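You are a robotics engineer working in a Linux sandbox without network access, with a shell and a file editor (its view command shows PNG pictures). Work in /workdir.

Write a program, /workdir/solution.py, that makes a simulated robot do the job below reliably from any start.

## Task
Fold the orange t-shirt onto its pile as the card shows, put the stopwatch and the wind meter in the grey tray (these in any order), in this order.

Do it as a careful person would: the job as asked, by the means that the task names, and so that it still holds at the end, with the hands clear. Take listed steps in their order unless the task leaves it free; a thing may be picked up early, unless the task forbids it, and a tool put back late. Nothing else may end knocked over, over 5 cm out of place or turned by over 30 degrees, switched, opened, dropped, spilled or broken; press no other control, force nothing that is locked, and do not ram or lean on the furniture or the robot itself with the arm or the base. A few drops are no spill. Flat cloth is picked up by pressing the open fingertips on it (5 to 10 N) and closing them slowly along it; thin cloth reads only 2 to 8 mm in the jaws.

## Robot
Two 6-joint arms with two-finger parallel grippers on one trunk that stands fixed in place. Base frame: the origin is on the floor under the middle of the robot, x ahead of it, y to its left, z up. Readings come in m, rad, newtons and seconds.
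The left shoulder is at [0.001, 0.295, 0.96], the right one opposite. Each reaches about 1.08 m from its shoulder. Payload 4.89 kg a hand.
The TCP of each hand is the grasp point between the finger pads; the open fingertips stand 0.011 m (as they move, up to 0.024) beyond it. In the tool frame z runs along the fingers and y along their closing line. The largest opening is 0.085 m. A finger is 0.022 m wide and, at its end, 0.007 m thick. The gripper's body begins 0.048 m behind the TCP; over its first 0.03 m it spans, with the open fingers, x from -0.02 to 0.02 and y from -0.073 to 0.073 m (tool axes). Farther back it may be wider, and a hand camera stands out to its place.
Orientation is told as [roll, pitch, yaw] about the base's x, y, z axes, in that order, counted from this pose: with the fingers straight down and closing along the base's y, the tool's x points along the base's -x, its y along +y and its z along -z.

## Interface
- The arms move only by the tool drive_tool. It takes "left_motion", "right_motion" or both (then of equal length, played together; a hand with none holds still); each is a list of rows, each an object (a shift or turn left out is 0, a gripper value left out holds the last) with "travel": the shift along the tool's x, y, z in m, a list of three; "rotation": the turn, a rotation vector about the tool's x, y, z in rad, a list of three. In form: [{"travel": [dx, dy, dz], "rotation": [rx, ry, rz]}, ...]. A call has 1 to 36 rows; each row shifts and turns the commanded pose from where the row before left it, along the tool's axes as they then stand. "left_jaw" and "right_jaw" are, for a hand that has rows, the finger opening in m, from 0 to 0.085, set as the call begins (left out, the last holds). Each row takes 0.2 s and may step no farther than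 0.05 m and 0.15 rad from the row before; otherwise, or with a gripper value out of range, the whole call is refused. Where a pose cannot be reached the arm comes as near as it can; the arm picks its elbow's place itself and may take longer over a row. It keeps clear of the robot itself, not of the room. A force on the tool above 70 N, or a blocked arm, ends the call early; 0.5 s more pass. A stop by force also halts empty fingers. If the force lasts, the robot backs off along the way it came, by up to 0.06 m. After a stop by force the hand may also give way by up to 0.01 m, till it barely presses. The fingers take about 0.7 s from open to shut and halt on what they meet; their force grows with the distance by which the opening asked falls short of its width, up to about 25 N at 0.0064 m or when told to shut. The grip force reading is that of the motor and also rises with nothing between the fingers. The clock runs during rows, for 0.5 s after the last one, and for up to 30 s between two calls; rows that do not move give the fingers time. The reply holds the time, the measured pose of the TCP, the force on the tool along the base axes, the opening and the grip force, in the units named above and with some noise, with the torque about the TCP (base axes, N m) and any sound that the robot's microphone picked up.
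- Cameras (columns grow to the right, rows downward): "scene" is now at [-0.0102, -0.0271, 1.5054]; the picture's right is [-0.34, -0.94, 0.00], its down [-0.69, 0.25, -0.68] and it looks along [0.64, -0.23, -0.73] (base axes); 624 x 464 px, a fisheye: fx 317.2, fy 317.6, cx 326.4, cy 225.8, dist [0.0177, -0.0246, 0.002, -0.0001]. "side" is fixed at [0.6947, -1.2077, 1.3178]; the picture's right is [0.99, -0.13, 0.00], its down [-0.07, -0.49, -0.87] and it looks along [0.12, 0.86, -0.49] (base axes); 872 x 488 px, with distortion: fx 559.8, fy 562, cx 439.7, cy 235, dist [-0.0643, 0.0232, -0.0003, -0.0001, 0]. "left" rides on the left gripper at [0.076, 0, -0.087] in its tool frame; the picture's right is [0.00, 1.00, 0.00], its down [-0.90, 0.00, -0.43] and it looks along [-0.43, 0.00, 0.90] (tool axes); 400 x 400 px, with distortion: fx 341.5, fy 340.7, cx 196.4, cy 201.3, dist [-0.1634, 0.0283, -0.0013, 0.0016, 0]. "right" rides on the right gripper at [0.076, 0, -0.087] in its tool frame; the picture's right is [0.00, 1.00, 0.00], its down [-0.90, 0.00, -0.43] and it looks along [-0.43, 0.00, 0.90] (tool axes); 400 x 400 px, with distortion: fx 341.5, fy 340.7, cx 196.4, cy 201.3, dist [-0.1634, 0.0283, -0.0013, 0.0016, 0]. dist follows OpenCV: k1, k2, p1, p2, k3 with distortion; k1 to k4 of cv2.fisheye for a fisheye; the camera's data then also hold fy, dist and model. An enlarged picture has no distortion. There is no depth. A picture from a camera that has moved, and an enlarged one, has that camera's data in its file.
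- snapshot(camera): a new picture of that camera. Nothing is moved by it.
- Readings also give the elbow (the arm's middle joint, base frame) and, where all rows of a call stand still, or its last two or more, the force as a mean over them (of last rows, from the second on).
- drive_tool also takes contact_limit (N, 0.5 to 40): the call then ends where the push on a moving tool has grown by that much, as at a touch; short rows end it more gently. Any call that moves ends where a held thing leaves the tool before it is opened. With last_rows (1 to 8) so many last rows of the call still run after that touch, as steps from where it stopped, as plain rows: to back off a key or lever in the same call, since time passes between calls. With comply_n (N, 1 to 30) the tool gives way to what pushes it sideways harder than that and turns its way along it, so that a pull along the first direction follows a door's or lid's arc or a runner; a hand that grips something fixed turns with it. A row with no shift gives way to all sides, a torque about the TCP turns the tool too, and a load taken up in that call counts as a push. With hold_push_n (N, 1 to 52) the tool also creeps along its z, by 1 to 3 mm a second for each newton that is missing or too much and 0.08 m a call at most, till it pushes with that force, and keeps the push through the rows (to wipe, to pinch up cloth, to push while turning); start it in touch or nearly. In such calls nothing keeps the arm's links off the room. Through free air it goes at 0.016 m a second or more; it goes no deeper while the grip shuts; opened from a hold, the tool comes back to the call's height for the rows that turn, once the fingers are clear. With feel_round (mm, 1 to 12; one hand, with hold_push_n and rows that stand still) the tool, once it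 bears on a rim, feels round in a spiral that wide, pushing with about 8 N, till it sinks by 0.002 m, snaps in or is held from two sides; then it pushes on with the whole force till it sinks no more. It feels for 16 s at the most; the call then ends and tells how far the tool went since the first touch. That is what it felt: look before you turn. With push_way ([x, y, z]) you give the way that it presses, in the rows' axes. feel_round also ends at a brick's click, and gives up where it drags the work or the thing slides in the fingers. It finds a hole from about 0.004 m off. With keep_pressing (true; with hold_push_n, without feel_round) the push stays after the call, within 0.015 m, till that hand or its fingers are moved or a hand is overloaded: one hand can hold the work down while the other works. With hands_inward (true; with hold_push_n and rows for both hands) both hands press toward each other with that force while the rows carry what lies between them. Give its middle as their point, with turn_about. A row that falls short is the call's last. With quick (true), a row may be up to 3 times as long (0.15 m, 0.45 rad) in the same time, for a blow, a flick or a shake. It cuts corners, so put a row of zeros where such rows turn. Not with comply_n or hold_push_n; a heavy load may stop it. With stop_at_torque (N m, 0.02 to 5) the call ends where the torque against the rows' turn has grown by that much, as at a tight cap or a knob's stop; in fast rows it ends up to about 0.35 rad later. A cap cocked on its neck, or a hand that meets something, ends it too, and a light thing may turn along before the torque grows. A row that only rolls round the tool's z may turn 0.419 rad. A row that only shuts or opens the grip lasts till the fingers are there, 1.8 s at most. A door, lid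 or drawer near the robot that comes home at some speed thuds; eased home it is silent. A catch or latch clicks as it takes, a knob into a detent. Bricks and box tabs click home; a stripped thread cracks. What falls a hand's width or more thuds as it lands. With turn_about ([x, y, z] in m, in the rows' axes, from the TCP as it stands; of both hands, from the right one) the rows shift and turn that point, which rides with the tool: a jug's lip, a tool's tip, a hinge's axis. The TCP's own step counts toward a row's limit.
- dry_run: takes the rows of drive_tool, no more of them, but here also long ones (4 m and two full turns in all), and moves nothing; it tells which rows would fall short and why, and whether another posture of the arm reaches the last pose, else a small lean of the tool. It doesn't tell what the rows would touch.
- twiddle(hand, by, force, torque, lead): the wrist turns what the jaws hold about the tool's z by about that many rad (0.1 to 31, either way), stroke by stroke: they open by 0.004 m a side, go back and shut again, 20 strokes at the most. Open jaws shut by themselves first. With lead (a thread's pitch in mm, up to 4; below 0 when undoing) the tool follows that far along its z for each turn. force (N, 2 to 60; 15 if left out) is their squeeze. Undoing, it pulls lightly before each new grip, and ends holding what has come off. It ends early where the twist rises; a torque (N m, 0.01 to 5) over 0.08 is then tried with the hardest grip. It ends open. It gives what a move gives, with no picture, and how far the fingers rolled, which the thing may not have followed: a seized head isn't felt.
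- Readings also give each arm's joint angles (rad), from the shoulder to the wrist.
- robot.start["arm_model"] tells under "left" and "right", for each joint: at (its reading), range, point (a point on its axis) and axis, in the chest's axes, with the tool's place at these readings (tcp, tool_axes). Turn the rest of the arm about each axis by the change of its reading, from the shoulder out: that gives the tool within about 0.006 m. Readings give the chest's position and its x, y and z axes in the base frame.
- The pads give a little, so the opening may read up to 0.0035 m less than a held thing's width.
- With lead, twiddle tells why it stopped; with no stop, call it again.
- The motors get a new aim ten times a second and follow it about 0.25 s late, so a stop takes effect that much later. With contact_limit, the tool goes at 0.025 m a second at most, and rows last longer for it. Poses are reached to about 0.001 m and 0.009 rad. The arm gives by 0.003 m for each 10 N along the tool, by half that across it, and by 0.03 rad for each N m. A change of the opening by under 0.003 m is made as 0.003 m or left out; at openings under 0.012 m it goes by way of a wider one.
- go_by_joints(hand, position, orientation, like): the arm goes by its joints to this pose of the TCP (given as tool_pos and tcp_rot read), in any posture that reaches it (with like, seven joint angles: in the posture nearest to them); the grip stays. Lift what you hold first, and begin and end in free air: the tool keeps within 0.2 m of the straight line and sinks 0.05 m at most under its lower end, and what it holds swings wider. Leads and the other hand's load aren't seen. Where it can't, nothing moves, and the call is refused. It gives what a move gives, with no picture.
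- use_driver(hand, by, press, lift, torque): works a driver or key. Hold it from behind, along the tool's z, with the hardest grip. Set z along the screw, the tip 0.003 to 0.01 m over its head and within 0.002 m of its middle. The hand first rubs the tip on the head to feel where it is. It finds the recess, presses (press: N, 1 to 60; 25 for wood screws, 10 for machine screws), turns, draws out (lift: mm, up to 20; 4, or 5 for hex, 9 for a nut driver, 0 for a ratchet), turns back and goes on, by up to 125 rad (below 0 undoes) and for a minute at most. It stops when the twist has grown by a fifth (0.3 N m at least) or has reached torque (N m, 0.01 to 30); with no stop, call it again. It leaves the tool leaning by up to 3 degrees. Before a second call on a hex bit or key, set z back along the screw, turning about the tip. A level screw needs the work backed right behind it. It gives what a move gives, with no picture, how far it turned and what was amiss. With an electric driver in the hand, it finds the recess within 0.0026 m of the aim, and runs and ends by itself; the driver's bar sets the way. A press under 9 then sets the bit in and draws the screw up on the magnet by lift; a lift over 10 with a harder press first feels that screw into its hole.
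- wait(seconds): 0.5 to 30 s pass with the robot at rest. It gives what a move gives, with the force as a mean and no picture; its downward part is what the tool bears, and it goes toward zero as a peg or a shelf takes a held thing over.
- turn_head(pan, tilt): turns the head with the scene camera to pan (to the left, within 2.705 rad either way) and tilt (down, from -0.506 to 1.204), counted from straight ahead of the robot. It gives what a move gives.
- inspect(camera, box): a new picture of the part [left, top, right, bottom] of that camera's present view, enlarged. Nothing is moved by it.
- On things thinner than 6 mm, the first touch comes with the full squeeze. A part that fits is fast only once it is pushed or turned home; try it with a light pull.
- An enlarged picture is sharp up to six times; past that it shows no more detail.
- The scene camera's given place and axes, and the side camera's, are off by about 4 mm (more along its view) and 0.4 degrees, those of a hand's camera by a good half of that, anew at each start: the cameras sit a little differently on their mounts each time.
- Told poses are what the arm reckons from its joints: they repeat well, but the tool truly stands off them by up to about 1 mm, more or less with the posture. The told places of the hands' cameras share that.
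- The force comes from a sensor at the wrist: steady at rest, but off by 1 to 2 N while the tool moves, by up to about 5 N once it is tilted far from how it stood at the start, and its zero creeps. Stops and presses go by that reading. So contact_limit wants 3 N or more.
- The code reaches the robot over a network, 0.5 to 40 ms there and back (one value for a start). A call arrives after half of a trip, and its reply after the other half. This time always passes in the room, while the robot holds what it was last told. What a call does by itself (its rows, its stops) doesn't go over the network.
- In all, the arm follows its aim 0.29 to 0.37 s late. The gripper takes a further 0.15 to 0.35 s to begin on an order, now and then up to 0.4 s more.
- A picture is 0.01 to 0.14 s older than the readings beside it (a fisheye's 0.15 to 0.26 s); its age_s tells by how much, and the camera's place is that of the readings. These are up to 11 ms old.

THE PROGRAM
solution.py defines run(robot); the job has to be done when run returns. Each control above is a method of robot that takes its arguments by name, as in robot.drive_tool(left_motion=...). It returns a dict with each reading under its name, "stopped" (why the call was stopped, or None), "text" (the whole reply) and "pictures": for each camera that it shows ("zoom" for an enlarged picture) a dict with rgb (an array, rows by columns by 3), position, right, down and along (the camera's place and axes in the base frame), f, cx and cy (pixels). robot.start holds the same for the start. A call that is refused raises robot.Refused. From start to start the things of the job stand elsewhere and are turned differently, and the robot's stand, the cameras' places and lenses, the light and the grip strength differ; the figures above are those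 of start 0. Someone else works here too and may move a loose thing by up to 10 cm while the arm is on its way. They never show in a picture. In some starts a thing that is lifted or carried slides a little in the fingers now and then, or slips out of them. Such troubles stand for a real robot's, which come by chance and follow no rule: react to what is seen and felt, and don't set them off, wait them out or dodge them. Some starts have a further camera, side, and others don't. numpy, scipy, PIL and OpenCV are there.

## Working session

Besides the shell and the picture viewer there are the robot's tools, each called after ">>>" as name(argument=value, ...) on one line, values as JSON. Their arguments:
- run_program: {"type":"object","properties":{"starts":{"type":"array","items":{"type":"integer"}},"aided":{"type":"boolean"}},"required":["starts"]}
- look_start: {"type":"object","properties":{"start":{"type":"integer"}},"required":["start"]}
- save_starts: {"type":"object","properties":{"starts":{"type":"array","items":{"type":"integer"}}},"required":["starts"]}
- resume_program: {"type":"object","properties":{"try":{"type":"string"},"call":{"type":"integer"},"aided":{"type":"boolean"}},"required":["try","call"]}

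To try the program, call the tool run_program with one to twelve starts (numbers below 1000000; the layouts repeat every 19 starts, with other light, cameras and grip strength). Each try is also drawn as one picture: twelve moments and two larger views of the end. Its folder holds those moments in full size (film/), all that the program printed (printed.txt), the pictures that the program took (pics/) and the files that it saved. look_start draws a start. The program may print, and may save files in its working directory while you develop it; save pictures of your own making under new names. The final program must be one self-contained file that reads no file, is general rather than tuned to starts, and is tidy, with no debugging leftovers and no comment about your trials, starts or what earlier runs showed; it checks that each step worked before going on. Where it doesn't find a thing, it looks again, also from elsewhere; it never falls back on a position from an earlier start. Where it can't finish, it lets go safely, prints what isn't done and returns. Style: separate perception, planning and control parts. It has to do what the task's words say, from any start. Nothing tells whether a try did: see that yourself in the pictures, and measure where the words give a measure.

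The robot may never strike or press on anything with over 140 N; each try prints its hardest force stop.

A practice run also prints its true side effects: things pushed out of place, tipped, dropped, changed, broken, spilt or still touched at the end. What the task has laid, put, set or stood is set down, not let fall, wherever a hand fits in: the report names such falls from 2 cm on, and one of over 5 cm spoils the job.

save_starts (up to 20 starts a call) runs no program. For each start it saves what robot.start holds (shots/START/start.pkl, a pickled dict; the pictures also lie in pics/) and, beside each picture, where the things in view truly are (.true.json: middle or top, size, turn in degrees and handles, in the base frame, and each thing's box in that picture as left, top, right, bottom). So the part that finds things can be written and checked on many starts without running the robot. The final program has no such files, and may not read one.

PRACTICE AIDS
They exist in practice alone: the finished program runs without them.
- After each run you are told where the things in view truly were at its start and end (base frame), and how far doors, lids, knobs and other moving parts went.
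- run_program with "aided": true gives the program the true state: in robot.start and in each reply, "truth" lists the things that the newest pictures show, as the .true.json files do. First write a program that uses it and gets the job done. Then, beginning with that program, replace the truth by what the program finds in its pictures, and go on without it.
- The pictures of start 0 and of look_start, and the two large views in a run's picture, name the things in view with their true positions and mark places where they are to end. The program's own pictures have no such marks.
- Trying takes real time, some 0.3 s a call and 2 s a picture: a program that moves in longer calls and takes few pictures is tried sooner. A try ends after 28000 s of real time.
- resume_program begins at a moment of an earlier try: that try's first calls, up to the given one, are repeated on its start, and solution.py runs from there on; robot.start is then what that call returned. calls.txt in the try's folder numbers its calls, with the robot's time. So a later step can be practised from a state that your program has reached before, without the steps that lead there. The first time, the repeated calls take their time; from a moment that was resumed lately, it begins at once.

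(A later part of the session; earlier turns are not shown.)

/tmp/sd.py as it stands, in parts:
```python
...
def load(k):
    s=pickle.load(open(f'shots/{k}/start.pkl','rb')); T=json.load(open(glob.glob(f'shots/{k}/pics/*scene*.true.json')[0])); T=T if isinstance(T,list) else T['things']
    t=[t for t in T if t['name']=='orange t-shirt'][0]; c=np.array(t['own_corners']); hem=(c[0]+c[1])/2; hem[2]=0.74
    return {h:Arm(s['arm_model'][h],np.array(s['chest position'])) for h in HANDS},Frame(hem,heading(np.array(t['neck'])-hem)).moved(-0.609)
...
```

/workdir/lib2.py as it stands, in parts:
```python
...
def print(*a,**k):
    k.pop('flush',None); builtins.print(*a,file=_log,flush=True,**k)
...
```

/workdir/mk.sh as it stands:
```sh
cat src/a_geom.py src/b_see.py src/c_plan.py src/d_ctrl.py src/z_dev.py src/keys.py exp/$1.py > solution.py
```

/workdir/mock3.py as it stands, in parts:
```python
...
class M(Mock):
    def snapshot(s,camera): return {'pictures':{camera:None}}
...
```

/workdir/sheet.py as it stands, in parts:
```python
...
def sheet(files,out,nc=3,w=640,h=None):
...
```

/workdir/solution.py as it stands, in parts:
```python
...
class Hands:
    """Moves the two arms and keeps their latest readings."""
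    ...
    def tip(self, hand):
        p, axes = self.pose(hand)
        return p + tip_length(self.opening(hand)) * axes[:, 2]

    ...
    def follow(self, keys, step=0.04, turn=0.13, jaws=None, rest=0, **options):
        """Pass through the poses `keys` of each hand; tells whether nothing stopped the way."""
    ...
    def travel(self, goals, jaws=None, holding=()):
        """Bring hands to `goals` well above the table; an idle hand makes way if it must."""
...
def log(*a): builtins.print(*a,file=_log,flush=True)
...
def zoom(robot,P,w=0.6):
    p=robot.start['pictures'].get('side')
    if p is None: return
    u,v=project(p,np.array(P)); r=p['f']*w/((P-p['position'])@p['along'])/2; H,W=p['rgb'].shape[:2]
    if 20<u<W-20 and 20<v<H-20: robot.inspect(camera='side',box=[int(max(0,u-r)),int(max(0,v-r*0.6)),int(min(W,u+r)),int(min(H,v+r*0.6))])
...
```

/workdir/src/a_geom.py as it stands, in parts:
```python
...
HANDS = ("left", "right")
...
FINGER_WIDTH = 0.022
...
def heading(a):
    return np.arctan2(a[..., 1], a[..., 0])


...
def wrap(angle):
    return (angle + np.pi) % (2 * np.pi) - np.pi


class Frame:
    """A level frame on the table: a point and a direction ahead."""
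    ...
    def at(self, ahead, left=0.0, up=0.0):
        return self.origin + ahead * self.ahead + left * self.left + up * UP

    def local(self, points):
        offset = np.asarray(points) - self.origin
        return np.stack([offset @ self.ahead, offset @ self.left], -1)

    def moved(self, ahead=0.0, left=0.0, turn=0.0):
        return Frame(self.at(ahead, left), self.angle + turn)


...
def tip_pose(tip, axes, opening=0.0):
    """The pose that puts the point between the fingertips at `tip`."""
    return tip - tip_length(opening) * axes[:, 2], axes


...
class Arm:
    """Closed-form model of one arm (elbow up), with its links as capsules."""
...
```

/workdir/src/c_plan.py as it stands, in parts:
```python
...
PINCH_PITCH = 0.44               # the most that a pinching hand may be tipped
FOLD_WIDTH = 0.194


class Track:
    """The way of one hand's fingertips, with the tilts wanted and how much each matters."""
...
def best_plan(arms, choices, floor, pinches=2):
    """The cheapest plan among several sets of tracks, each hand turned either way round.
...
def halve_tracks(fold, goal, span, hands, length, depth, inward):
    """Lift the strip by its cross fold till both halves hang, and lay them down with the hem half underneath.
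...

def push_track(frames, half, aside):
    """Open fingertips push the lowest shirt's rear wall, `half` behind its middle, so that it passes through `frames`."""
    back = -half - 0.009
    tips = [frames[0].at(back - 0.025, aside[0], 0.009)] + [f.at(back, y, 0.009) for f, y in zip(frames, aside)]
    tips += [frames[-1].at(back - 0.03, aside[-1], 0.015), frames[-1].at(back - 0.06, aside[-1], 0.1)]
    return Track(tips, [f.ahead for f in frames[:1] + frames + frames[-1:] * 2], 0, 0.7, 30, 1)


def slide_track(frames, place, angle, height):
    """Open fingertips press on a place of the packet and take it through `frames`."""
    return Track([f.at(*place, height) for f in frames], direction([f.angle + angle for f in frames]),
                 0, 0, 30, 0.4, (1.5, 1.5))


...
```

```bash
cd /workdir && cat exp/e12.py src/z_dev.py src/keys.py mock3.py
```

```text
# side, opening, force, inset, inward, r
V={0:(-1,0.05,6,0.025,0,0),1:(-1,0.065,6,0.025,0,0),2:(-1,0.05,10,0.025,0,0),3:(-1,0.065,10,0.04,0,0),9:(-1,0.08,10,0.055,0,0),5:(1,0.05,10,0.04,0,0),
   4:(1,0.065,6,0.055,0,0),17:(1,0.065,10,0.025,0.25,0),6:(1,0.036,10,0.015,0,0),11:(1,0.08,6,0.04,0,0.15),13:(1,0.05,10,0.025,0.25,0.2),8:(1,0.065,10,0.04,0.25,0.25)}
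def which(robot):
    key=np.array(robot.start['left_tool_pos']+robot.start['right_tool_pos'])
    return int(np.argmin(np.abs(np.array(KEYS)-key).sum(1)))
def shift_thing(b,h,t,to,yaw_to):
    c=np.array(t['centre']); yaw=np.radians(t['yaw']+90); head=heading(c-b.arms[h].base)
    if t['name']=='stopwatch': yaw=head
    yaw=head+(yaw-head+np.pi/2)%np.pi-np.pi/2
    g=(np.array([c[0],c[1],0.758]),grip_frame(direction(yaw))); y2=grip_frame(direction(yaw+(yaw_to-yaw+np.pi/2)%np.pi-np.pi/2))
    if np.linalg.norm(flat(c-b.arms[h].base))>0.9: g=(g[0],Rotation.from_rotvec(-0.3*left_of(direction(head))).as_matrix()@g[1])
    b.travel({h:(g[0]+0.006*UP,g[1])},{h:0.08}); b.set_jaws({h:0.0},3); p=np.array([to[0],to[1],0.765])
    try: b.travel({h:(p,y2)}); b.set_jaws({h:0.08},2); b.follow({h:[(p+0.08*UP,y2)]})
    except Trouble as e: log('SLIP ',e); p,R=b.pose(h); b.follow({h:[(p+0.08*UP,R)]})
def widths(F,o,L):
    x,y=F.local(o).T; r=[]
    for e in np.linspace(0.03,L-0.04,5):
        m=abs(x-e)<0.008
        if m.any(): r.append((round(float(y[m].min()),3),round(float(y[m].max()),3)))
    return r
def piles(robot,S,tag):
    A=robot.snapshot(camera='side').get('truth',[])+robot.snapshot(camera='scene').get('truth',[]); T=[t for t in A if t['name'].startswith('folded')]
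    T={t['centre'][2]>0.76:t for t in T}; log('PILE ',tag,[(S.moved(-0.609).local(t['centre']).round(3).tolist(),round(t['yaw']+90-np.degrees(S.angle))) for _,t in sorted(T.items())[::-1]])
    if True in T:
        t=T[True]; P=Frame([*t['centre'][:2],0.74],np.radians(t['yaw']+90))
        for t in [t for t in A if t['name']=='orange t-shirt' and tag in('laid','home')][:1]: log('TRUE  top %.3f'%(t['top_z']-0.781),[[*(1000*P.local(c)).round().astype(int).tolist(),round(1000*(c[2]-0.781))] for c in t['own_corners']+[t['neck']]])
    if True in T: t=T[True]; return Frame([*t['centre'][:2],0.74],np.radians(t['yaw']+90))
def measure(b,h,P,tag):
    c=P.at(0,0,0.058); b.pic=b.look(h,c,0.42); o=cloth_outline(b.pic,c,0.2); o[:,2]=0.74; zoom(b.robot,c,0.4)
    K,L,W=fit_box(o,P.angle); log(tag,'L %.3f W %.3f'%(L,W),P.local(K.at(L/2)).round(3),'turn %.1f'%np.degrees(wrap(K.angle-P.angle)),[round(y-x,3) for x,y in widths(K,o,L)])
def slide(b,keys,z,press):
    fr=[Frame(A.origin+s*(B.origin-A.origin),A.angle+s*wrap(B.angle-A.angle)) for A,B in zip(keys,keys[1:]) for s in(0,1/3,2/3)]+keys[-1:]
    h='left'; P=best_plan(b.arms,[({h:slide_track(fr,(0,0),a,z)},h) for a in (0,np.pi/2)],0.75,len(fr)); op=0.08
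    ps=[tip_pose(p+tip_sag(R,op)*UP,R,op) for p,R in zip(P.tips[h],P.axes[h])]
    b.travel({h:(ps[0][0]+0.02*UP,ps[0][1])},{h:op}); b.follow({h:[ps[0]]},0.01); b.set_jaws({h:op},5,hold_push_n=press)
    i=1
    for _ in range(6):
        dz=b.pose(h)[0][2]-ps[0][0][2]; log('PRESS dz %.4f'%dz)
        if b.follow({h:[(p+dz*UP,R) for p,R in ps[i:]]},0.02,0.09,hold_push_n=press): break
        p=b.pose(h)[0]; i=min(1+int(np.argmin([np.linalg.norm(flat(q-p)) for q,_ in ps])),len(ps)-1)
    p,R=b.pose(h); b.follow({h:[(p+0.06*UP,R)]},jaws={h:0.085})
def push(b,frames,half,aside):
    h='left'; P=best_plan(b.arms,[({h:push_track(frames,half,aside)},h)],0.748,0); ps=[tip_pose(p,R,0.085) for p,R in zip(P.tips[h],P.axes[h])]
    b.travel({h:ps[0]},{h:0.085}); b.follow({h:ps[1:]},0.015,0.07)
def move_tray(b,wall,to,line):
    h='left'; R=grip_frame(line); b.travel({h:tip_pose(wall+0.012*UP,R,0.03)},{h:0.03}); b.set_jaws({h:0.0},3)
    b.follow({h:[tip_pose(p+0.018*UP,R,0.03) for p in (wall,to)]+[tip_pose(to+0.012*UP,R,0.03)]},0.03); b.set_jaws({h:0.03},2); b.follow({h:[tip_pose(to+0.08*UP,R,0.03)]})
def main(robot):
    b=Hands(robot); b.table=0.74; k=which(robot); side,op,force,inset,inward,rad=V[k]; log(k,V[k]); arms=b.arms
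    th={t['name']:t for t in robot.start['truth']}; t=th['orange t-shirt']; c=np.array(t['own_corners']); hem=(c[0]+c[1])/2; hem[2]=0.74
    S=Frame(hem,heading(np.array(t['neck'])-hem)); diag=abs(S.angle)>0.3; U=S.moved(-0.609)
    phi,cu,cv,hh=(89,0.087,-0.39,'right') if diag else (0,0.0,0.07,'left')
    G=S.moved(cu,cv,np.radians(phi)); th_=other(hh)
    ns=sorted(('stopwatch','wind meter'),key=lambda n:np.array(th[n]['centre'])@S.ahead)
    for n,o in zip(ns,ns[::-1]):
        u,v=S.local(th[n]['centre'])
        if diag and u<0.27 and v>-0.44:
            to=max([S.at(0.05,0.87),S.at(0.15,0.87)],key=lambda p:np.linalg.norm(flat(p-th[o]['centre'])))
            shift_thing(b,'left',th[n],to,S.angle+np.pi/2); th[n]['centre']=to
    t=th['open day tray']; a=S.angle+(np.radians(t['yaw'])-S.angle+np.pi/4)%(np.pi/2)-np.pi/4; Y=Frame([*t['centre'][:2],0.74],a)
    move_tray(b,Y.at(0,0.0675),Y.at(0,0.0675)+S.at(0.085,0.68)-Y.origin,Y.ahead)
    P=best_plan(arms,[after_pinch(sides_in_tracks(arms,S,G,side,hh,0.025,0.005,0.012),hh)],0.75)
    b.pinch_both(P,0.036); b.follow(P.poses(2,8),0.04,rest=2); c=G.at(0.25,0,0.005)
    b.follow(P.poses(8,12),0.03); b.follow(P.poses(12,16),0.025)
    b.set_jaws({h:0.018 for h in HANDS}); b.follow(P.poses(16))
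    o=cloth_outline(b.look(th_,c,0.5,G.ahead),c,0.33); o[:,2]=0.74
    F,L,W=fit_box(o,G.angle); log('STRIP L %.3f W %.3f'%(L,W),G.local(F.origin).round(3),'turn %.1f'%np.degrees(F.angle-G.angle),widths(G,o,L))
    home=U.moved(0.97,0.408,0.017)
    way=[home,U.moved(0.85,0.408,0.1),U.moved(0.74,0.33,1.5),U.moved(0.69,0.245,np.radians(95))] if diag else [home,U.moved(0.775,0.408,0.017)]
    slide(b,way,0.041,10); near=piles(robot,S,'near') or way[-1]
    hands=HANDS if diag else HANDS[::-1]; goal=Frame(near.at(-0.122,0,0.041),near.angle); depth=(op-0.036)/2
    P=best_plan(arms,[after_pinch(halve_tracks(F.moved(0.23),goal,W-2*inset,hands,0.255,depth,inward),f) for f in ('right','left')],0.755)
    log('TILT ',np.degrees(P.tilts[:,:,[1,4,8,13]]).round().tolist())
    b.pinch_both(P,op,0.006,force)
    b.follow(P.poses(2,3),0.025); log('HELD ',[b.opening(h) for h in HANDS]); zoom(robot,(b.tip('left')+b.tip('right'))/2,0.3)
    b.follow(P.poses(3,8),0.035,rest=3); zoom(robot,near.at(0.1,0,0.17),0.55); log('HELD ',[b.opening(h) for h in HANDS])
    b.follow(P.poses(8,14),0.025)
    b.set_jaws({h:0.024 for h in HANDS}); b.follow(P.poses(14),0.025)
    near=piles(robot,S,'laid') or near; measure(b,'left',near,'LAID ')
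    def straight(P,angle,far,half): F=Frame(P.origin,angle); push(b,[F.moved(d) for d in np.linspace(0,far,4)],half,[0]*4); return F.moved(far).origin
    if diag:
        P=Frame(straight(near,near.angle+np.pi,0.24,0.122),near.angle); P=piles(robot,S,'backed') or P
        turn=wrap(home.angle-P.angle); c=P.moved(0,-rad); fr=[Frame(c.origin,c.angle+a).moved(0,rad) for a in np.linspace(0,turn,9)]
        push(b,fr,0.122,[0.052]*9); log('WANT ',U.local(fr[-1].origin).round(3),round(np.degrees(fr[-1].angle-U.angle))); P=piles(robot,S,'turned') or fr[-1]
        P=Frame(straight(P,home.angle+np.pi/2,-home.local(P.origin)[1],0.107),home.angle); near=piles(robot,S,'side') or P
    straight(near,home.angle,-home.local(near.origin)[0],0.114)
    measure(b,'left',piles(robot,S,'home') or home,'HOME ')
def run(robot):
    try: main(robot)
    except Exception:
        import traceback; log(traceback.format_exc())

import builtins, time, re
_log=open('log.txt','w'); _t0=time.time(); _n=[0]
def log(*a): builtins.print(*a,file=_log,flush=True)
def _wrap():
    d=Hands.drive
    def drive(s,rows,jaws=None,**o):
        r=d(s,rows,jaws,**o); l=s.readings; import sys; f=sys._getframe(1); names=[]
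        while f and len(names)<3:
            if f.f_code.co_name not in('follow','drive'): names.append(f.f_code.co_name)
            f=f.f_back
        log('<'.join(names[:2]),'t=%.1f r=%.0f'%(l['time_s'],time.time()-_t0),*['|%s %s F%s op %.4f g %.0f'%(h[0],np.round(l[h+'_tool_pos'],3).tolist(),l[h+'_force'],l[h+'_opening'],l[h+'_grasp_force']) for h in rows],[(k,str(v)[:130]) for k,v in l.items() if 'short' in k or 'sound' in k or (k=='stopped' and v)] or '')
        return r
    Hands.drive=drive
    global best_plan,cloth_outline
    bp=best_plan
    def best_plan(*a):
        t=time.process_time(); p=bp(*a); log('PLAN cost %.2f slack %.3f'%(p.cost,p.slack),p.flips,p.first,'cpu %.1f'%(time.process_time()-t)); return p
    co=cloth_outline
    def cloth_outline(pic,c,half):
        o=co(pic,c,half); v=TopView(pic,c,half); px=np.round((c[:2]+half-o[:,:2])/v.cell)[:,::-1].astype(np.int32); _n[0]+=1
        cv2.imwrite('m_%d.png'%_n[0],cv2.polylines(v.rgb[...,::-1].copy(),[px],True,(255,0,0),1)); return o
_wrap()
def zoom(robot,P,w=0.6):
    p=robot.start['pictures'].get('side')
    if p is None: return
    u,v=project(p,np.array(P)); r=p['f']*w/((P-p['position'])@p['along'])/2; H,W=p['rgb'].shape[:2]
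    if 20<u<W-20 and 20<v<H-20: robot.inspect(camera='side',box=[int(max(0,u-r)),int(max(0,v-r*0.6)),int(min(W,u+r)),int(min(H,v+r*0.6))])
KEYS= [[0.6362, 0.0011, 0.9911, 0.4366, -0.4777, 1.0642], [0.5601, -0.0005, 1.0632, 0.4932, -0.4608, 1.0477], [0.6662, 0.038, 0.9778, 0.4747, -0.4348, 1.018], [0.5561, 0.0712, 1.0321, 0.4961, -0.499, 0.9912], [0.5592, -0.0377, 1.0187, 0.4509, -0.492, 1.0178], [0.5594, 0.0272, 1.0725, 0.5193, -0.3904, 0.993], [0.6457, 0.0258, 0.9881, 0.4837, -0.5364, 1.0579], [0.5602, -0.0179, 1.0797, 0.5665, -0.5311, 0.9756], [0.485, 0.5123, 1.0003, 0.4456, -0.4309, 1.044], [0.6456, 0.0398, 0.9746, 0.6007, -0.4902, 1.0619], [0.6456, 0.0399, 0.9938, 0.5572, -0.5379, 1.0433], [0.4677, 0.6011, 1.0408, 0.4439, -0.4322, 1.052], [0.6665, 0.0501, 0.9856, 0.5196, -0.5087, 1.046], [0.3364, 0.5229, 1.0187, 0.5604, 0.0222, 1.0387], [0.5563, 0.0632, 1.0763, 0.4794, -0.3926, 1.0317], [0.5594, 0.0365, 1.0658, 0.493, -0.4681, 1.0375], [0.5599, -0.0044, 0.9924, 0.3204, -0.7115, 0.9805], [0.5563, -0.069, 1.0329, 0.5097, -0.5461, 1.0193], [0.5579, -0.0544, 1.0544, 0.4534, -0.5535, 1.0343]]
"""plan check with ideal cloth; also checks each driven row against the arm model"""
import sys,os; sys.path.insert(0,'/workdir'); from mock import *
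os.makedirs('/tmp/m',exist_ok=True); os.chdir('/tmp/m')
g={}; exec(compile(open('/workdir/solution.py').read(),'solution.py','exec'),g)
Frame=g['Frame']; S={}
class M(Mock):
    def snapshot(s,camera): return {'pictures':{camera:None}}
    def drive_tool(s,**a):
        arms={h:g['Arm'](s.start['arm_model'][h],np.array(s.start['chest position'])) for h in('left','right')}
        n=max(len(a.get(h+'_motion',[])) for h in arms); st={}
        for h in arms:
            p=np.array(s.st[h+'_tool_pos']);R=Rot.from_euler('xyz',s.st[h+'_tcp_rot']).as_matrix()@R0; L=[(p,R)]
            for r in a.get(h+'_motion',[{'travel':[0,0,0],'rotation':[0,0,0]}]*n):
                p=p+R@r['travel'];R=R@Rot.from_rotvec(r['rotation']).as_matrix(); L.append((p,R))
            st[h]=arms[h].solve(*map(np.array,zip(*L)))
            w=(min(st[h]['reach'].min(),st[h]['room'].min()+0.02),g['lowest'](st[h]).min(),abs(np.unwrap(st[h]['roll'])).max())
            if w[0]<0.004 or w[1]<0.742 or w[2]>3.02: g['log']('WARN',h,np.round(w,3))
        gp=g['gap'](*st.values()).min()
        if gp<0.025: g['log']('WARN gap %.3f'%gp)
        return Mock.drive_tool(s,**a)
if __name__=='__main__':
    g['cloth_outline']=lambda *a:np.zeros((3,3)); g['zoom']=lambda *a:None
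    def fit_box(o,a):
        f=sys._getframe(1).f_locals; return (f['P'],0.25,0.195) if 'tag' in f else (f['G'],0.49,0.19)
    g.update(fit_box=fit_box,print_points=lambda *a:np.zeros((3,3)),match_print=lambda m,p,G:(G.moved(0.01,0.01,0.1),1))
    for k in sys.argv[1:]: g['log']('=====',k); g['run'](M(int(k)))
```

```bash
cd /workdir && cat /tmp/sd.py; cat mock.py; nproc; free -g | head -2; for k in 0 1 4 17; do grep -E "^PILE" runs/016_start$k/log.txt; done; for k in 8 11 13; do grep -E "^(PILE|WANT)" runs/016_start$k/log.txt; done
```

```text
import os; os.environ['OMP_NUM_THREADS']=os.environ['OPENBLAS_NUM_THREADS']='1'
import pickle,sys,numpy as np,json,glob,itertools
from multiprocessing import Pool
exec(open('src/a_geom.py').read()+open('src/c_plan.py').read())
def load(k):
    s=pickle.load(open(f'shots/{k}/start.pkl','rb')); T=json.load(open(glob.glob(f'shots/{k}/pics/*scene*.true.json')[0])); T=T if isinstance(T,list) else T['things']
    t=[t for t in T if t['name']=='orange t-shirt'][0]; c=np.array(t['own_corners']); hem=(c[0]+c[1])/2; hem[2]=0.74
    return {h:Arm(s['arm_model'][h],np.array(s['chest position'])) for h in HANDS},Frame(hem,heading(np.array(t['neck'])-hem)).moved(-0.609)
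arms,U=load(int(sys.argv[1]))
def f(a):
    psi,cu,cv=a; near=U.moved(cu,cv,np.radians(psi)); goal=Frame(near.at(-0.122,0,0.041),near.angle); best=1e9
    hands=min((HANDS,HANDS[::-1]),key=lambda hs:np.linalg.norm(near.at(0,0.1*(1 if hs[1]=='right' else -1))-arms['right'].base))
    tr=halve_tracks(goal,goal,0.145,hands,[(0,0,0)],0.255); ks=[5,7,10]
    tr={h:Track(t.tips[ks],t.line[ks],*t.want[:,ks],*t.firm[:,ks]) for h,t in tr.items()}
    return best_plan(arms,[(tr,None)],0.755,0).cost
vs=np.arange(-0.1,0.41,0.05)
with Pool() as p:
  print('v',vs.round(2))
  for psi in(0,45,70,90,110,135,180,-45,-90):
    for cu in(0.66,0.7):
        print(psi,cu,np.minimum(p.map(f,[(psi,cu,v) for v in vs]),99).round(1).tolist(),flush=True)
"""kinematic stand-in for the robot, to catch program errors before a slow run"""
import pickle,json,sys,numpy as np,glob
from scipy.spatial.transform import Rotation as Rot
R0=np.diag([-1.,1.,-1.])
class Mock:
    class Refused(Exception): pass
    def __init__(s,k):
        s.start=pickle.load(open(f'/workdir/shots/{k}/start.pkl','rb')); s.st=dict(s.start)
        s.start['truth']=[t for f in glob.glob(f'/workdir/shots/{k}/pics/*.true.json') for t in json.load(open(f))['things']]
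    def drive_tool(s,**a):
        n=0
        for h in('left','right'):
            rows=a.get(h+'_motion')
            if not rows: continue
            n=len(rows); assert n<=36
            p=np.array(s.st[h+'_tool_pos']);R=Rot.from_euler('xyz',s.st[h+'_tcp_rot']).as_matrix()@R0
            for r in rows:
                t=np.array(r.get('travel',[0,0,0.]));w=np.array(r.get('rotation',[0,0,0.])); k=3 if a.get('quick') else 1
                assert np.linalg.norm(t)<=0.05*k and np.linalg.norm(w)<=0.15*k,(t,w)
                p=p+R@t;R=R@Rot.from_rotvec(w).as_matrix()
            s.st[h+'_tool_pos']=p.round(4).tolist();s.st[h+'_tcp_rot']=Rot.from_matrix(R@R0).as_euler('xyz').round(3).tolist()
            if h+'_jaw' in a: s.st[h+'_opening']=max(a[h+'_jaw'],0.004)
        s.st['time_s']+=0.5+0.2*n
        return dict(s.st)
    def snapshot(s,camera): return dict(s.st,truth=s.start['truth'])
    def inspect(s,camera,box): return dict(s.st,truth=s.start['truth'])
if __name__=='__main__':
    import os; os.makedirs('/tmp/m',exist_ok=True); os.chdir('/tmp/m')
    g={}; exec(compile(open('/workdir/solution.py').read(),'solution.py','exec'),g)
    for k in sys.argv[1:]: g['run'](Mock(int(k)))
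2
               total        used        free      shared  buff/cache   available
Mem:               3           0           3           0           0           3
PILE  near [([0.786, 0.409], 1), ([0.798, 0.413], -2)]
PILE  laid [([0.786, 0.409], 1), ([0.798, 0.413], -2)]
PILE  home [([0.967, 0.417], 2), ([0.96, 0.419], 0)]
PILE  near [([0.784, 0.408], 1), ([0.793, 0.412], -2)]
PILE  laid [([0.784, 0.408], 1), ([0.793, 0.412], -2)]
PILE  home [([0.969, 0.419], 9), ([0.96, 0.433], 8)]
PILE  near [([0.784, 0.408], 1), ([0.793, 0.412], -2)]
PILE  laid [([0.784, 0.408], 1), ([0.793, 0.412], -2)]
PILE  home [([0.969, 0.414], 0), ([0.958, 0.414], -3)]
PILE  near [([0.786, 0.408], 1), ([0.795, 0.412], -1)]
PILE  laid [([0.786, 0.408], 1), ([0.795, 0.412], -1)]
PILE  home [([0.968, 0.418], 8), ([0.967, 0.43], 6)]
PILE  near [([0.7, 0.256], 86), ([0.703, 0.286], 82)]
PILE  laid [([0.7, 0.256], 86), ([0.703, 0.286], 82)]
PILE  backed [([0.69, 0.187], 82), ([0.698, 0.218], 79)]
WANT  [0.934 0.403] 1
PILE  turned [([0.746, 0.349], 57), ([0.739, 0.346], 57)]
PILE  side [([0.76, 0.415], 53), ([0.749, 0.41], 52)]
PILE  near [([0.695, 0.257], 89), ([0.692, 0.266], 86)]
PILE  laid [([0.695, 0.257], 88), ([0.694, 0.266], 86)]
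PILE  backed [([0.687, 0.153], 85), ([0.69, 0.173], 82)]
WANT  [0.834 0.29 ] 1
PILE  turned [([0.735, 0.305], 55), ([0.728, 0.3], 55)]
PILE  side [([0.738, 0.337], 54), ([0.731, 0.332], 54)]
PILE  home [([0.738, 0.337], 54)]
PILE  near [([0.699, 0.254], 88), ([0.697, 0.264], 85)]
PILE  laid [([0.699, 0.254], 88), ([0.697, 0.264], 85)]
PILE  backed [([0.695, 0.156], 86), ([0.696, 0.175], 82)]
WANT  [0.891 0.342] 1
PILE  turned [([0.767, 0.337], 49), ([0.756, 0.331], 48)]
PILE  side [([0.78, 0.373], 50), ([0.766, 0.366], 49)]
PILE  home [([0.78, 0.373], 50), ([0.766, 0.366], 49)]
```

```bash
cd /workdir && ls runs | tail -15; ls runs/016_start0 runs/016_start0/pics | head -60; python3 -c "
import json
for t in json.load(open('shots/0/pics/000_scene.true.json')) if isinstance(json.load(open('shots/0/pics/000_scene.true.json')),list) else json.load(open('shots/0/pics/000_scene.true.json')).items(): print(str(t)[:420])
" 2>&1 | head -40; ls shots/0 shots/0/pics
```

```text
015_start7
015_start8
015_start9
016_start0
016_start1
016_start11
016_start13
016_start17
016_start2
016_start3
016_start4
016_start5
016_start6
016_start8
016_start9
runs/016_start0:
calls.txt
film
film.png
log.txt
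m_1.png
m_2.png
m_3.png
pics
printed.txt
solution.py

runs/016_start0/pics:
000_left.json
000_left.png
000_right.json
000_right.png
000_scene.json
000_scene.png
000_side.json
000_side.png
027_right.json
027_right.png
035_side.json
035_side.png
036_scene.json
036_scene.png
043_zoom.json
043_zoom.png
046_zoom.json
046_zoom.png
051_side.json
051_side.png
052_scene.json
052_scene.png
054_left.json
054_left.png
055_zoom.json
055_zoom.png
059_side.json
059_side.png
061_scene.json
061_scene.png
063_left.json
063_left.png
064_zoom.json
064_zoom.png
('time_s', 0.0)
('things', [{'name': 'orange t-shirt', 'centre': [0.869, -0.23, 0.742], 'corners': [[0.609, -0.047, 0.742], [0.609, -0.412, 0.743], [0.996, -0.504, 0.743], [0.996, 0.045, 0.743]], 'top_z': 0.747, 'own_corners': [[0.609, -0.047, 0.742], [0.609, -0.412, 0.743], [0.996, -0.504, 0.743], [0.996, 0.045, 0.743]], 'lies_open': 1.0, 'neck': [1.093, -0.23, 0.742], 'box': [220, 152, 371, 255]}, {'name': 'stopwatch', 'centre': [
shots/0:
pics
start.pkl

shots/0/pics:
000_left.json
000_left.png
000_left.true.json
000_right.json
000_right.png
000_right.true.json
000_scene.json
000_scene.png
000_scene.true.json
000_side.json
000_side.png
000_side.true.json
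```

```bash
cd /workdir && cat > /tmp/sd.py <<'E'
import os; os.environ['OMP_NUM_THREADS']=os.environ['OPENBLAS_NUM_THREADS']='1'
import pickle,sys,numpy as np,json,glob,itertools
from multiprocessing import Pool
exec(open('src/a_geom.py').read()+open('src/c_plan.py').read())
def load(k):
    s=pickle.load(open(f'shots/{k}/start.pkl','rb')); T=json.load(open(glob.glob(f'shots/{k}/pics/*scene*.true.json')[0])); T=T if isinstance(T,list) else T['things']
    t=[t for t in T if t['name']=='orange t-shirt'][0]; c=np.array(t['own_corners']); hem=(c[0]+c[1])/2; hem[2]=0.74
    return {h:Arm(s['arm_model'][h],np.array(s['chest position'])) for h in HANDS},Frame(hem,heading(np.array(t['neck'])-hem)).moved(-0.609)
arms,U=load(int(sys.argv[1]))
def f(a):
    psi,cu,cv=a; near=U.moved(cu,cv,np.radians(psi)); goal=Frame(near.at(-0.122,0,0.041),near.angle); best=1e9
    for hands in (HANDS,HANDS[::-1]):
        if hands[0]=='left' and psi<40 or hands[0]=='right' and psi>70: continue
        tr=halve_tracks(goal,goal,0.105,hands,0.255,0.01,0); ks=[6,8,10,12,13]
        tr={h:Track(t.tips[ks],t.line[ks],*t.want[:,ks],*t.firm[:,ks]) for h,t in tr.items()}
        best=min(best,best_plan(arms,[(tr,None)],0.755,0).cost)
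    return best
vs=np.arange(0.0,0.31,0.05)
print({h:U.local(arms[h].base).round(3) for h in HANDS})
with Pool() as p:
  print('v',vs.round(2))
  for psi in(0,20,40,55,70,80,90):
    for cu in(0.66,0.70,0.73):
        print(psi,cu,np.minimum(p.map(f,[(psi,cu,v) for v in vs]),99).round(1).tolist(),flush=True)
E
time python3 /tmp/sd.py 8; python3 /tmp/sd.py 11
```

```text
{'left': array([0.339, 0.385]), 'right': array([-0.255, -0.209])}
v [0.   0.05 0.1  0.15 0.2  0.25 0.3 ]
0 0.66 [0.3, 0.3, 0.4, 2.4, 31.0, 99.0, 99.0]
0 0.7 [1.5, 7.9, 24.7, 58.3, 99.0, 99.0, 99.0]
0 0.73 [53.3, 81.1, 99.0, 99.0, 99.0, 99.0, 99.0]
20 0.66 [0.4, 0.5, 2.5, 21.0, 66.6, 99.0, 99.0]
20 0.7 [22.9, 48.2, 91.6, 99.0, 99.0, 99.0, 99.0]
20 0.73 [99.0, 99.0, 99.0, 99.0, 99.0, 99.0, 99.0]
40 0.66 [0.2, 0.3, 0.4, 0.9, 28.4, 99.0, 99.0]
40 0.7 [2.2, 0.6, 14.3, 64.1, 99.0, 99.0, 99.0]
40 0.73 [5.3, 32.3, 92.5, 99.0, 99.0, 99.0, 99.0]
55 0.66 [0.1, 0.2, 0.2, 0.4, 1.3, 53.1, 99.0]
55 0.7 [0.4, 0.4, 0.4, 7.3, 58.1, 99.0, 99.0]
55 0.73 [0.5, 0.6, 14.9, 69.4, 99.0, 99.0, 99.0]
70 0.66 [0.1, 0.1, 0.3, 0.2, 0.4, 99.0, 63.5]
70 0.7 [0.1, 0.1, 0.2, 0.3, 1.8, 46.4, 99.0]
70 0.73 [0.1, 0.3, 0.4, 3.2, 44.2, 99.0, 99.0]
80 0.66 [0.2, 0.0, 0.1, 15.8, 0.4, 0.8, 99.0]
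80 0.7 [0.2, 0.1, 0.4, 1.7, 99.0, 4.9, 70.3]
80 0.73 [0.1, 0.1, 0.2, 0.4, 3.9, 54.5, 99.0]
90 0.66 [0.0, 0.0, 0.1, 0.4, 40.2, 1.1, 5.3]
90 0.7 [0.1, 0.1, 0.1, 0.3, 0.3, 0.7, 54.6]
90 0.73 [0.1, 0.1, 0.1, 0.2, 0.7, 68.5, 76.4]
{'left': array([0.339, 0.384]), 'right': array([-0.255, -0.21 ])}
v [0.   0.05 0.1  0.15 0.2  0.25 0.3 ]
0 0.66 [0.3, 0.3, 0.4, 3.2, 99.0, 75.8, 99.0]
0 0.7 [1.5, 8.0, 24.9, 58.6, 99.0, 99.0, 99.0]
0 0.73 [53.4, 81.3, 99.0, 99.0, 99.0, 99.0, 99.0]
20 0.66 [0.4, 0.5, 2.6, 21.2, 67.0, 99.0, 99.0]
20 0.7 [23.0, 48.4, 91.9, 99.0, 99.0, 99.0, 99.0]
20 0.73 [99.0, 99.0, 99.0, 99.0, 99.0, 99.0, 99.0]
40 0.66 [0.2, 0.3, 0.4, 0.9, 30.0, 99.0, 99.0]
40 0.7 [0.5, 0.6, 14.5, 64.6, 99.0, 99.0, 99.0]
40 0.73 [5.4, 32.7, 92.3, 99.0, 99.0, 99.0, 99.0]
55 0.66 [0.1, 0.2, 0.2, 1.9, 1.4, 53.4, 99.0]
55 0.7 [0.4, 0.4, 0.4, 7.5, 58.5, 99.0, 99.0]
55 0.73 [0.6, 0.6, 15.1, 70.0, 99.0, 99.0, 99.0]
70 0.66 [0.1, 0.3, 0.3, 0.4, 0.4, 99.0, 40.6]
70 0.7 [0.1, 0.1, 0.2, 0.3, 1.9, 47.1, 99.0]
70 0.73 [0.2, 0.3, 0.4, 3.3, 44.7, 99.0, 99.0]
80 0.66 [0.2, 0.1, 0.1, 16.0, 0.4, 0.9, 99.0]
80 0.7 [0.1, 0.1, 0.4, 8.5, 99.0, 5.1, 70.4]
80 0.73 [0.1, 0.1, 0.3, 0.4, 4.1, 55.2, 99.0]
90 0.66 [0.0, 0.0, 0.1, 0.6, 35.2, 99.0, 4.9]
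90 0.7 [0.1, 0.1, 0.1, 0.3, 0.4, 0.7, 37.9]
90 0.73 [0.1, 0.1, 0.1, 0.2, 0.6, 68.0, 76.8]
real	1m6.557s
user	1m42.806s
sys	0m16.201s
```

```bash
cd /workdir && cat sheet.py && python3 -c "
from sheet import sheet
sheet(['shots/%d/pics/000_scene.png'%k for k in (0,4,6,8,11,13)],'/tmp/s.png',3,624,464)"
```

```text
import sys,glob,cv2,numpy as np,os
def sheet(files,out,nc=3,w=640,h=None):
    ims=[]
    for f in files:
        im=cv2.imread(f); s=w/im.shape[1]
        hh=h or int(w*0.6)
        s=min(s,hh/im.shape[0]); im=cv2.resize(im,None,fx=s,fy=s,interpolation=cv2.INTER_AREA)
        c=np.zeros((hh,w,3),np.uint8); c[:im.shape[0],:im.shape[1]]=im[:hh,:w]
        cv2.putText(c,os.path.basename(f)[:-4],(5,18),0,0.6,(0,255,0),2); ims.append(c)
    while len(ims)%nc: ims.append(ims[0]*0)
    cv2.imwrite(out,np.vstack([np.hstack(ims[i:i+nc]) for i in range(0,len(ims),nc)]))
if __name__=='__main__':
    # sheet.py RUN [pattern] [nc] [w]
    d=sorted(glob.glob('runs/*'))[-1] if len(sys.argv)<2 or sys.argv[1]=='-' else glob.glob('runs/%s*'%sys.argv[1])[0]
    pats=(sys.argv[2] if len(sys.argv)>2 else '*').split(',')
    fs=sorted(set(f for p in pats for f in glob.glob(d+'/pics/'+p+'.png') if not os.path.basename(f).startswith('000')))
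    sheet(fs,'pics/sheet.png',int(sys.argv[3]) if len(sys.argv)>3 else 3,int(sys.argv[4]) if len(sys.argv)>4 else 600); print(d,len(fs))
```

View /tmp/s.png

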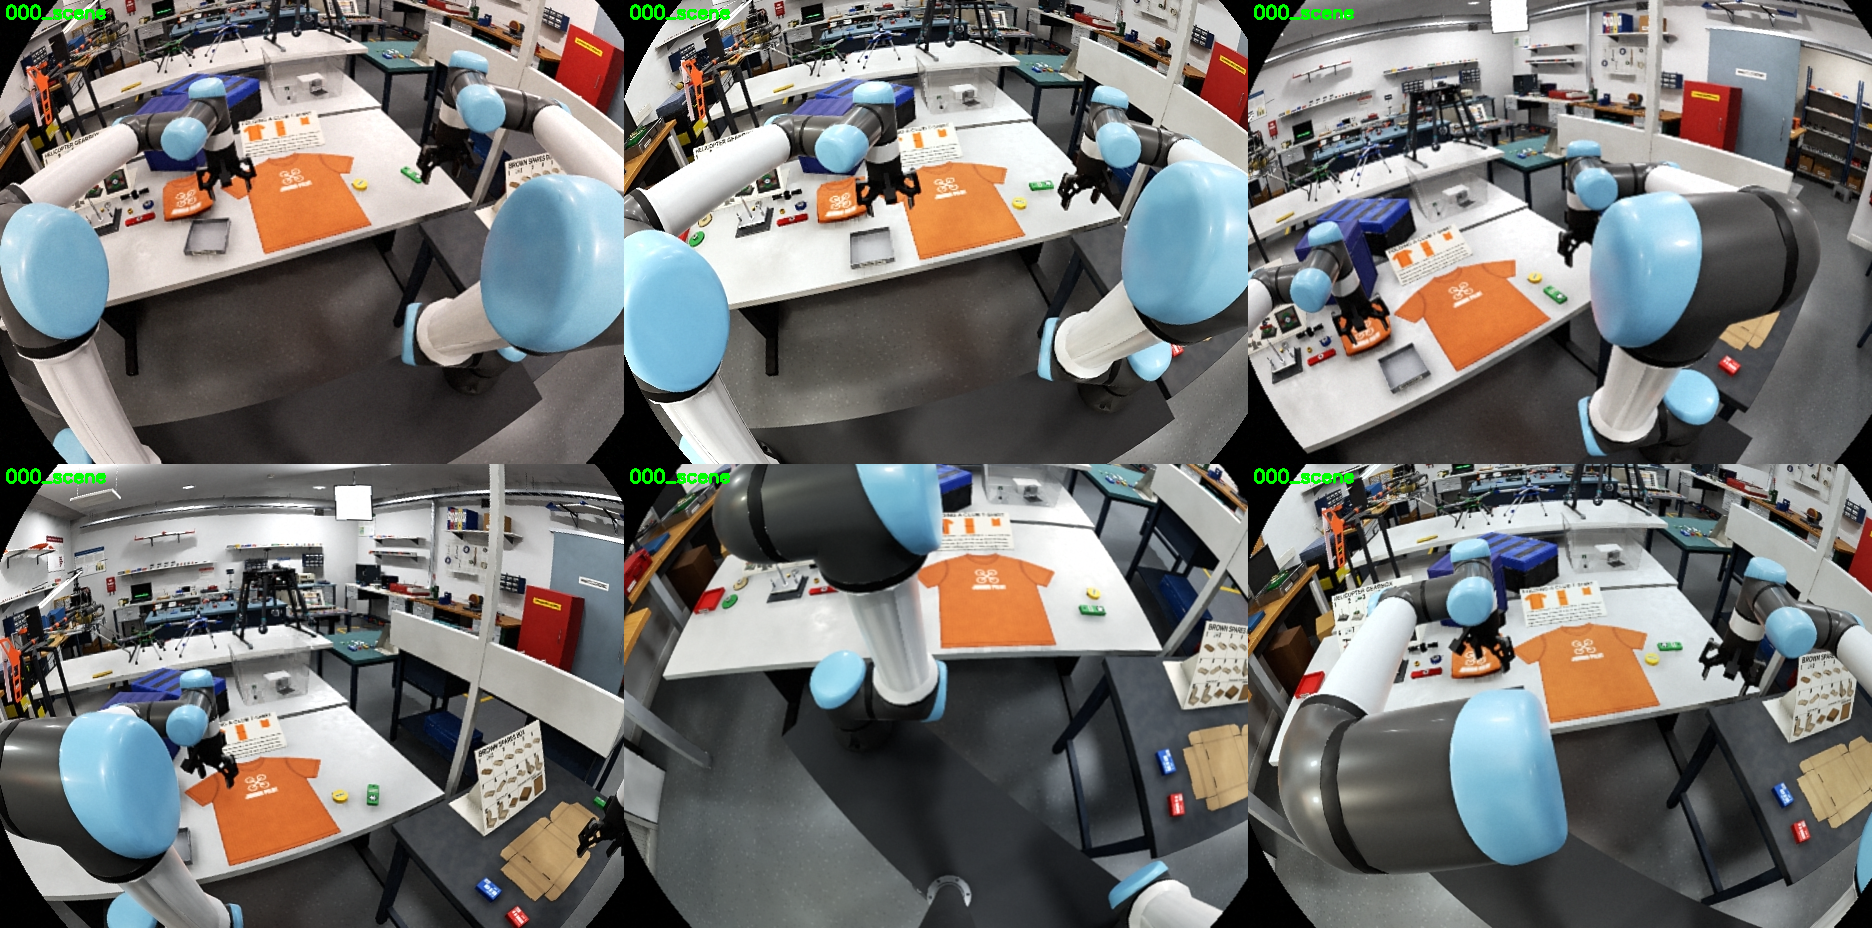

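```bash
cd /workdir && tail -32 runs/016_start8/calls.txt | cut -c1-110; grep -n "snapshot\|inspect" runs/016_start0/calls.txt | cut -c1-100 | tail; python3 -c "
import pickle
s=pickle.load(open('shots/8/start.pkl','rb')); print({k:(str(v)[:60]) for k,v in s.items()})"; grep -l "resum" runs/*/printed.txt | head -3
```

```text
38 129.5 s drive_tool
39 131.7 s drive_tool
40 132.6 s drive_tool
41 134.0 s drive_tool
42 137.7 s drive_tool
43 139.6 s drive_tool
44 139.6 s inspect
45 146.1 s drive_tool
46 146.1 s inspect
47 150.6 s drive_tool
48 152.8 s drive_tool
49 154.8 s drive_tool
50 154.8 s snapshot
51 154.9 s snapshot
52 158.6 s drive_tool
53 158.6 s snapshot
54 158.7 s inspect
55 162.4 s drive_tool
56 164.7 s drive_tool
57 164.7 s snapshot
58 164.8 s snapshot
59 172.7 s drive_tool
60 173.8 s drive_tool
61 178.0 s drive_tool
62 178.9 s drive_tool
63 178.9 s snapshot
64 179.0 s snapshot
65 183.1 s drive_tool
66 187.3 s drive_tool
67 187.4 s snapshot
68 187.4 s snapshot
69 193.2 s drive_tool
31:31 93.2 s inspect
33:33 98.8 s inspect
37:37 106.8 s snapshot
38:38 106.8 s snapshot
40:40 110.6 s snapshot
41:41 110.6 s inspect
44:44 122.8 s snapshot
45:45 122.8 s snapshot
47:47 128.0 s snapshot
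48:48 128.1 s inspect
{'stopped': 'None', 'text': 'time_s: 0.0\nleft_tool_pos: [0.485, 0.5123, 1.0003]\nleft_tcp_', 'time_s': '0.0', 'left_tool_pos': '[0.485, 0.5123, 1.0003]', 'left_tcp_rot': '[0.0, -0.002, 0.002]', 'left_force': '[0.0, 0.0, 0.0]', 'left_ft_torque': '[0.0, 0.0, 0.0]', 'left_opening': '0.0851', 'left_grasp_force': '0.1', 'left_joint angles': '[-0.527, -0.124, 0.0, 2.059, 1.936, 1.571, -0.525]', 'left_elbow': '[0.0179, 0.3871, 1.3821]', 'right_tool_pos': '[0.4456, -0.4309, 1.044]', 'right_tcp_rot': '[0.0, 0.0, 0.0]', 'right_force': '[0.0, 0.0, 0.0]', 'right_ft_torque': '[0.0, 0.0, 0.0]', 'right_opening': '0.0851', 'right_grasp_force': '0.1', 'right_joint angles': '[-0.382, -0.291, 0.0, 2.07, 1.78, 1.571, -0.382]', 'right_elbow': '[-0.0499, -0.3678, 1.3671]', 'chest position': '[-0.0001, 0.0001, 0.96]', 'chest axes': '[[1.0, 0.0, 0.0], [0.0, 1.0, 0.0], [0.0, 0.0, 1.0]]', 'head pan, tilt': '[0.346, 0.429]', 'pictures': "{'scene': {'position': array([0.0018, 0.0316, 1.5398]), 'rig", 'arm_model': "{'left': {'at': [-0.52709, -0.12462, 0.0, 2.05949, 1.93609, "}
```

```bash
cd /workdir && python3 - <<'E'
import re
s=open('src/c_plan.py').read()
a=s.index('def push_track'); b=s.index('def slide_track')
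s=s[:a]+'''def pushed(wall, offset, drift, length):
    """Shift (ahead, left) and turn of a pile pushed by `length`, in its own frame.

    The push goes `wall` from its ahead, `offset` left of its middle and `drift` askew.
    """
    turn = -length * (offset + 0.11 * np.tan(drift)) / PILE_SPIN
    chord, way = length * np.sinc(turn / 2 / np.pi), wall + drift + turn / 2
    return chord * np.cos(way), chord * np.sin(way), turn


def best_push(pile, goal, wall):
    """The steady push against one wall that brings the pile nearest to the goal: its frames, offset and miss."""
    place, angle = pile.local(goal.origin), wrap(goal.angle - pile.angle)
    lengths = np.linspace(0, 1.3, 53) * np.hypot(*place)
    offset, drift, length = (a.ravel() for a in np.meshgrid(np.linspace(-0.07, 0.07, 57), np.linspace(-0.2, 0.2, 17), lengths))
    ahead, left, turn = pushed(wall, offset, drift, length)
    miss = np.sqrt((ahead - place[0]) ** 2 + (left - place[1]) ** 2 + (0.15 * (turn - angle)) ** 2)
    best = np.argmin(miss + 0.003 * np.abs(drift))
    steps = np.linspace(0, length[best], 2 + int(length[best] / 0.04))
    return [pile.moved(*pushed(wall, offset[best], drift[best], step)) for step in steps], offset[best], miss[best]


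def push_track(frames, wall, half, offset, pitch):
    """The open fingers' narrow sides push the pile's wall, `half` from its middle, through `frames`."""
    frames = [f.moved(turn=wall) for f in frames]
    back, aside = -half - FINGER_WIDTH / 2, np.clip(offset, -0.045, 0.045)
    low = 0.003 + FINGER_WIDTH / 2 * np.sin(pitch)
    tips = [frames[0].at(back - 0.025, aside, low)] + [f.at(back, aside, low) for f in frames]
    tips += [frames[-1].at(back - 0.025, aside, low + 0.005), frames[-1].at(back - 0.04, aside, 0.1)]
    return Track(tips, [f.ahead for f in frames[:1] + frames + frames[-1:] * 2], 0, pitch, 30, 3)


'''+s[b:]
s=s.replace("FOLD_WIDTH = 0.194\n","FOLD_WIDTH = 0.194\nPILE_SPIN = 0.0205               # how far off its middle the pile is pushed to turn by 1 rad in a metre\n")
open('src/c_plan.py','w').write(s)
import pickle,json
M={k:pickle.load(open(f'shots/{k}/start.pkl','rb')) for k in (0,8)}
open('exp/e13.py','w').write('MODEL='+repr({k:v['arm_model'] for k,v in M.items()})+'''
def truth(robot,U,tag):
    A=robot.snapshot(camera='side').get('truth',[])+robot.snapshot(camera='scene').get('truth',[]); T=[t for t in A if t['name'].startswith('folded')]
    T={t['centre'][2]>0.76:t for t in T}; log('PILE ',tag,[(U.local(t['centre']).round(3).tolist(),round(t['yaw']+90-np.degrees(U.angle))) for _,t in sorted(T.items())[::-1]])
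    t=T[True]; return Frame([*t['centre'][:2],0.74],np.radians(t['yaw']+90))
def push(b,U,P,goal,wall,pitch):
    fr,off,miss=best_push(P,goal,wall); log('WANT ',U.local(fr[-1].origin).round(3),round(np.degrees(fr[-1].angle-U.angle)),'off %.3f miss %.3f'%(off,miss))
    h='left'; Q=best_plan(b.arms,[({h:push_track(fr,wall,0.107 if wall else 0.122,off,pitch)},h)],0.748,0); ps=[tip_pose(p,R,0.085) for p,R in zip(Q.tips[h],Q.axes[h])]
    b.travel({h:ps[0]},{h:0.085}); b.follow({h:ps[1:-2]},0.02,0.07,contact_limit=20); zoom(b.robot,b.tip(h),0.3); b.follow({h:ps[-2:]})
    return truth(b.robot,U,'pushed')
def main(robot):
    log('arm_model' in robot.start); k=8; robot.start.setdefault('arm_model',MODEL[k])
    b=Hands(robot); b.table=0.74
    import math
    U=Frame(UO,UA); P=truth(robot,U,'start'); home=U.moved(0.97,0.408,0.017)
    P=push(b,U,P,P.moved(*pushed(0,0.07,0.15,0.2)),0,0.25)
    P=push(b,U,P,P.moved(*pushed(-np.pi/2,0.07,0.15,0.11)),-np.pi/2,0.25)
    for g in (home.moved(-0.07),home.moved(-0.025),home): P=push(b,U,P,g,0,0.25)
def run(robot):
    try: main(robot)
    except Exception:
        import traceback; log(traceback.format_exc())
''')
import glob,numpy as np
exec(open('src/a_geom.py').read())
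T=json.load(open('shots/8/pics/000_scene.true.json'))['things']; t=[t for t in T if t['name']=='orange t-shirt'][0]; c=np.array(t['own_corners']); hem=(c[0]+c[1])/2; hem[2]=0.74
U=Frame(hem,heading(np.array(t['neck'])-hem)).moved(-0.609); open('exp/e13.py','a').write('UO,UA=%r,%r\n'%(U.origin.tolist(),U.angle))
E
sh mk.sh e13; python3 -m py_compile solution.py
```

```text
(no output)
```

>>> resume_program(try="016_start8", call=52, aided=true)

```text
start 8: the program ran to its end; ended at 221 s after 27 calls; force stops 0; side effects: none; picture: runs/017_start8/film.png
truly, at the start (base frame, m): orange t-shirt middle [0.706, 0.523, 0.742], its own corners (two of the hem, then the upper outer ends) [[0.394, 0.468, 0.742], [0.652, 0.21, 0.743], [0.99, 0.418, 0.743], [0.602, 0.806, 0.743]], the middle of its top edge [0.865, 0.681, 0.742], 100% lying open; stopwatch middle [0.801, 0.263, 0.749], turned -46.0 degrees; grey tray top [0.351, 0.669, 0.744], turned -49.0 degrees; wind meter middle [0.847, 0.154, 0.749], turned 101.0 degrees; spare servo pack middle [0.445, -0.361, 0.74], turned 39.0 degrees; open day tray middle [0.351, 0.669, 0.752], turned -49.0 degrees; spare receiver pack middle [0.537, -0.269, 0.74], turned 50.0 degrees; folded orange t-shirt middle [0.49, 0.882, 0.771], turned -44.0 degrees
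truly, at the end (base frame, m): orange t-shirt middle [0.526, 0.861, 0.795], its own corners (two of the hem, then the upper outer ends) [[0.575, 0.919, 0.796], [0.617, 0.897, 0.786], [0.525, 0.926, 0.791], [0.608, 0.851, 0.811]], the middle of its top edge [0.626, 0.932, 0.771], 27% lying open; stopwatch middle [0.136, 1.06, 0.749], turned -74.0 degrees; grey tray top [0.302, 0.956, 0.754], turned -85.0 degrees; wind meter middle [-0.055, 0.989, 0.749], turned 45.0 degrees; folded orange t-shirt middle [0.516, 0.863, 0.771], turned -46.0 degrees; folded orange t-shirt middle [0.517, 0.871, 0.75], turned -42.0 degrees; open day tray middle [0.302, 0.955, 0.762], turned -85.0 degrees; swash plate middle [0.382, 1.025, 0.749], turned -45.0 degrees
truly, parts that move: blue tool box lid turns from 0 (shut) to 100 (open) degrees: -0 at the start, -0 to -0 on the way, -0 at the end
```

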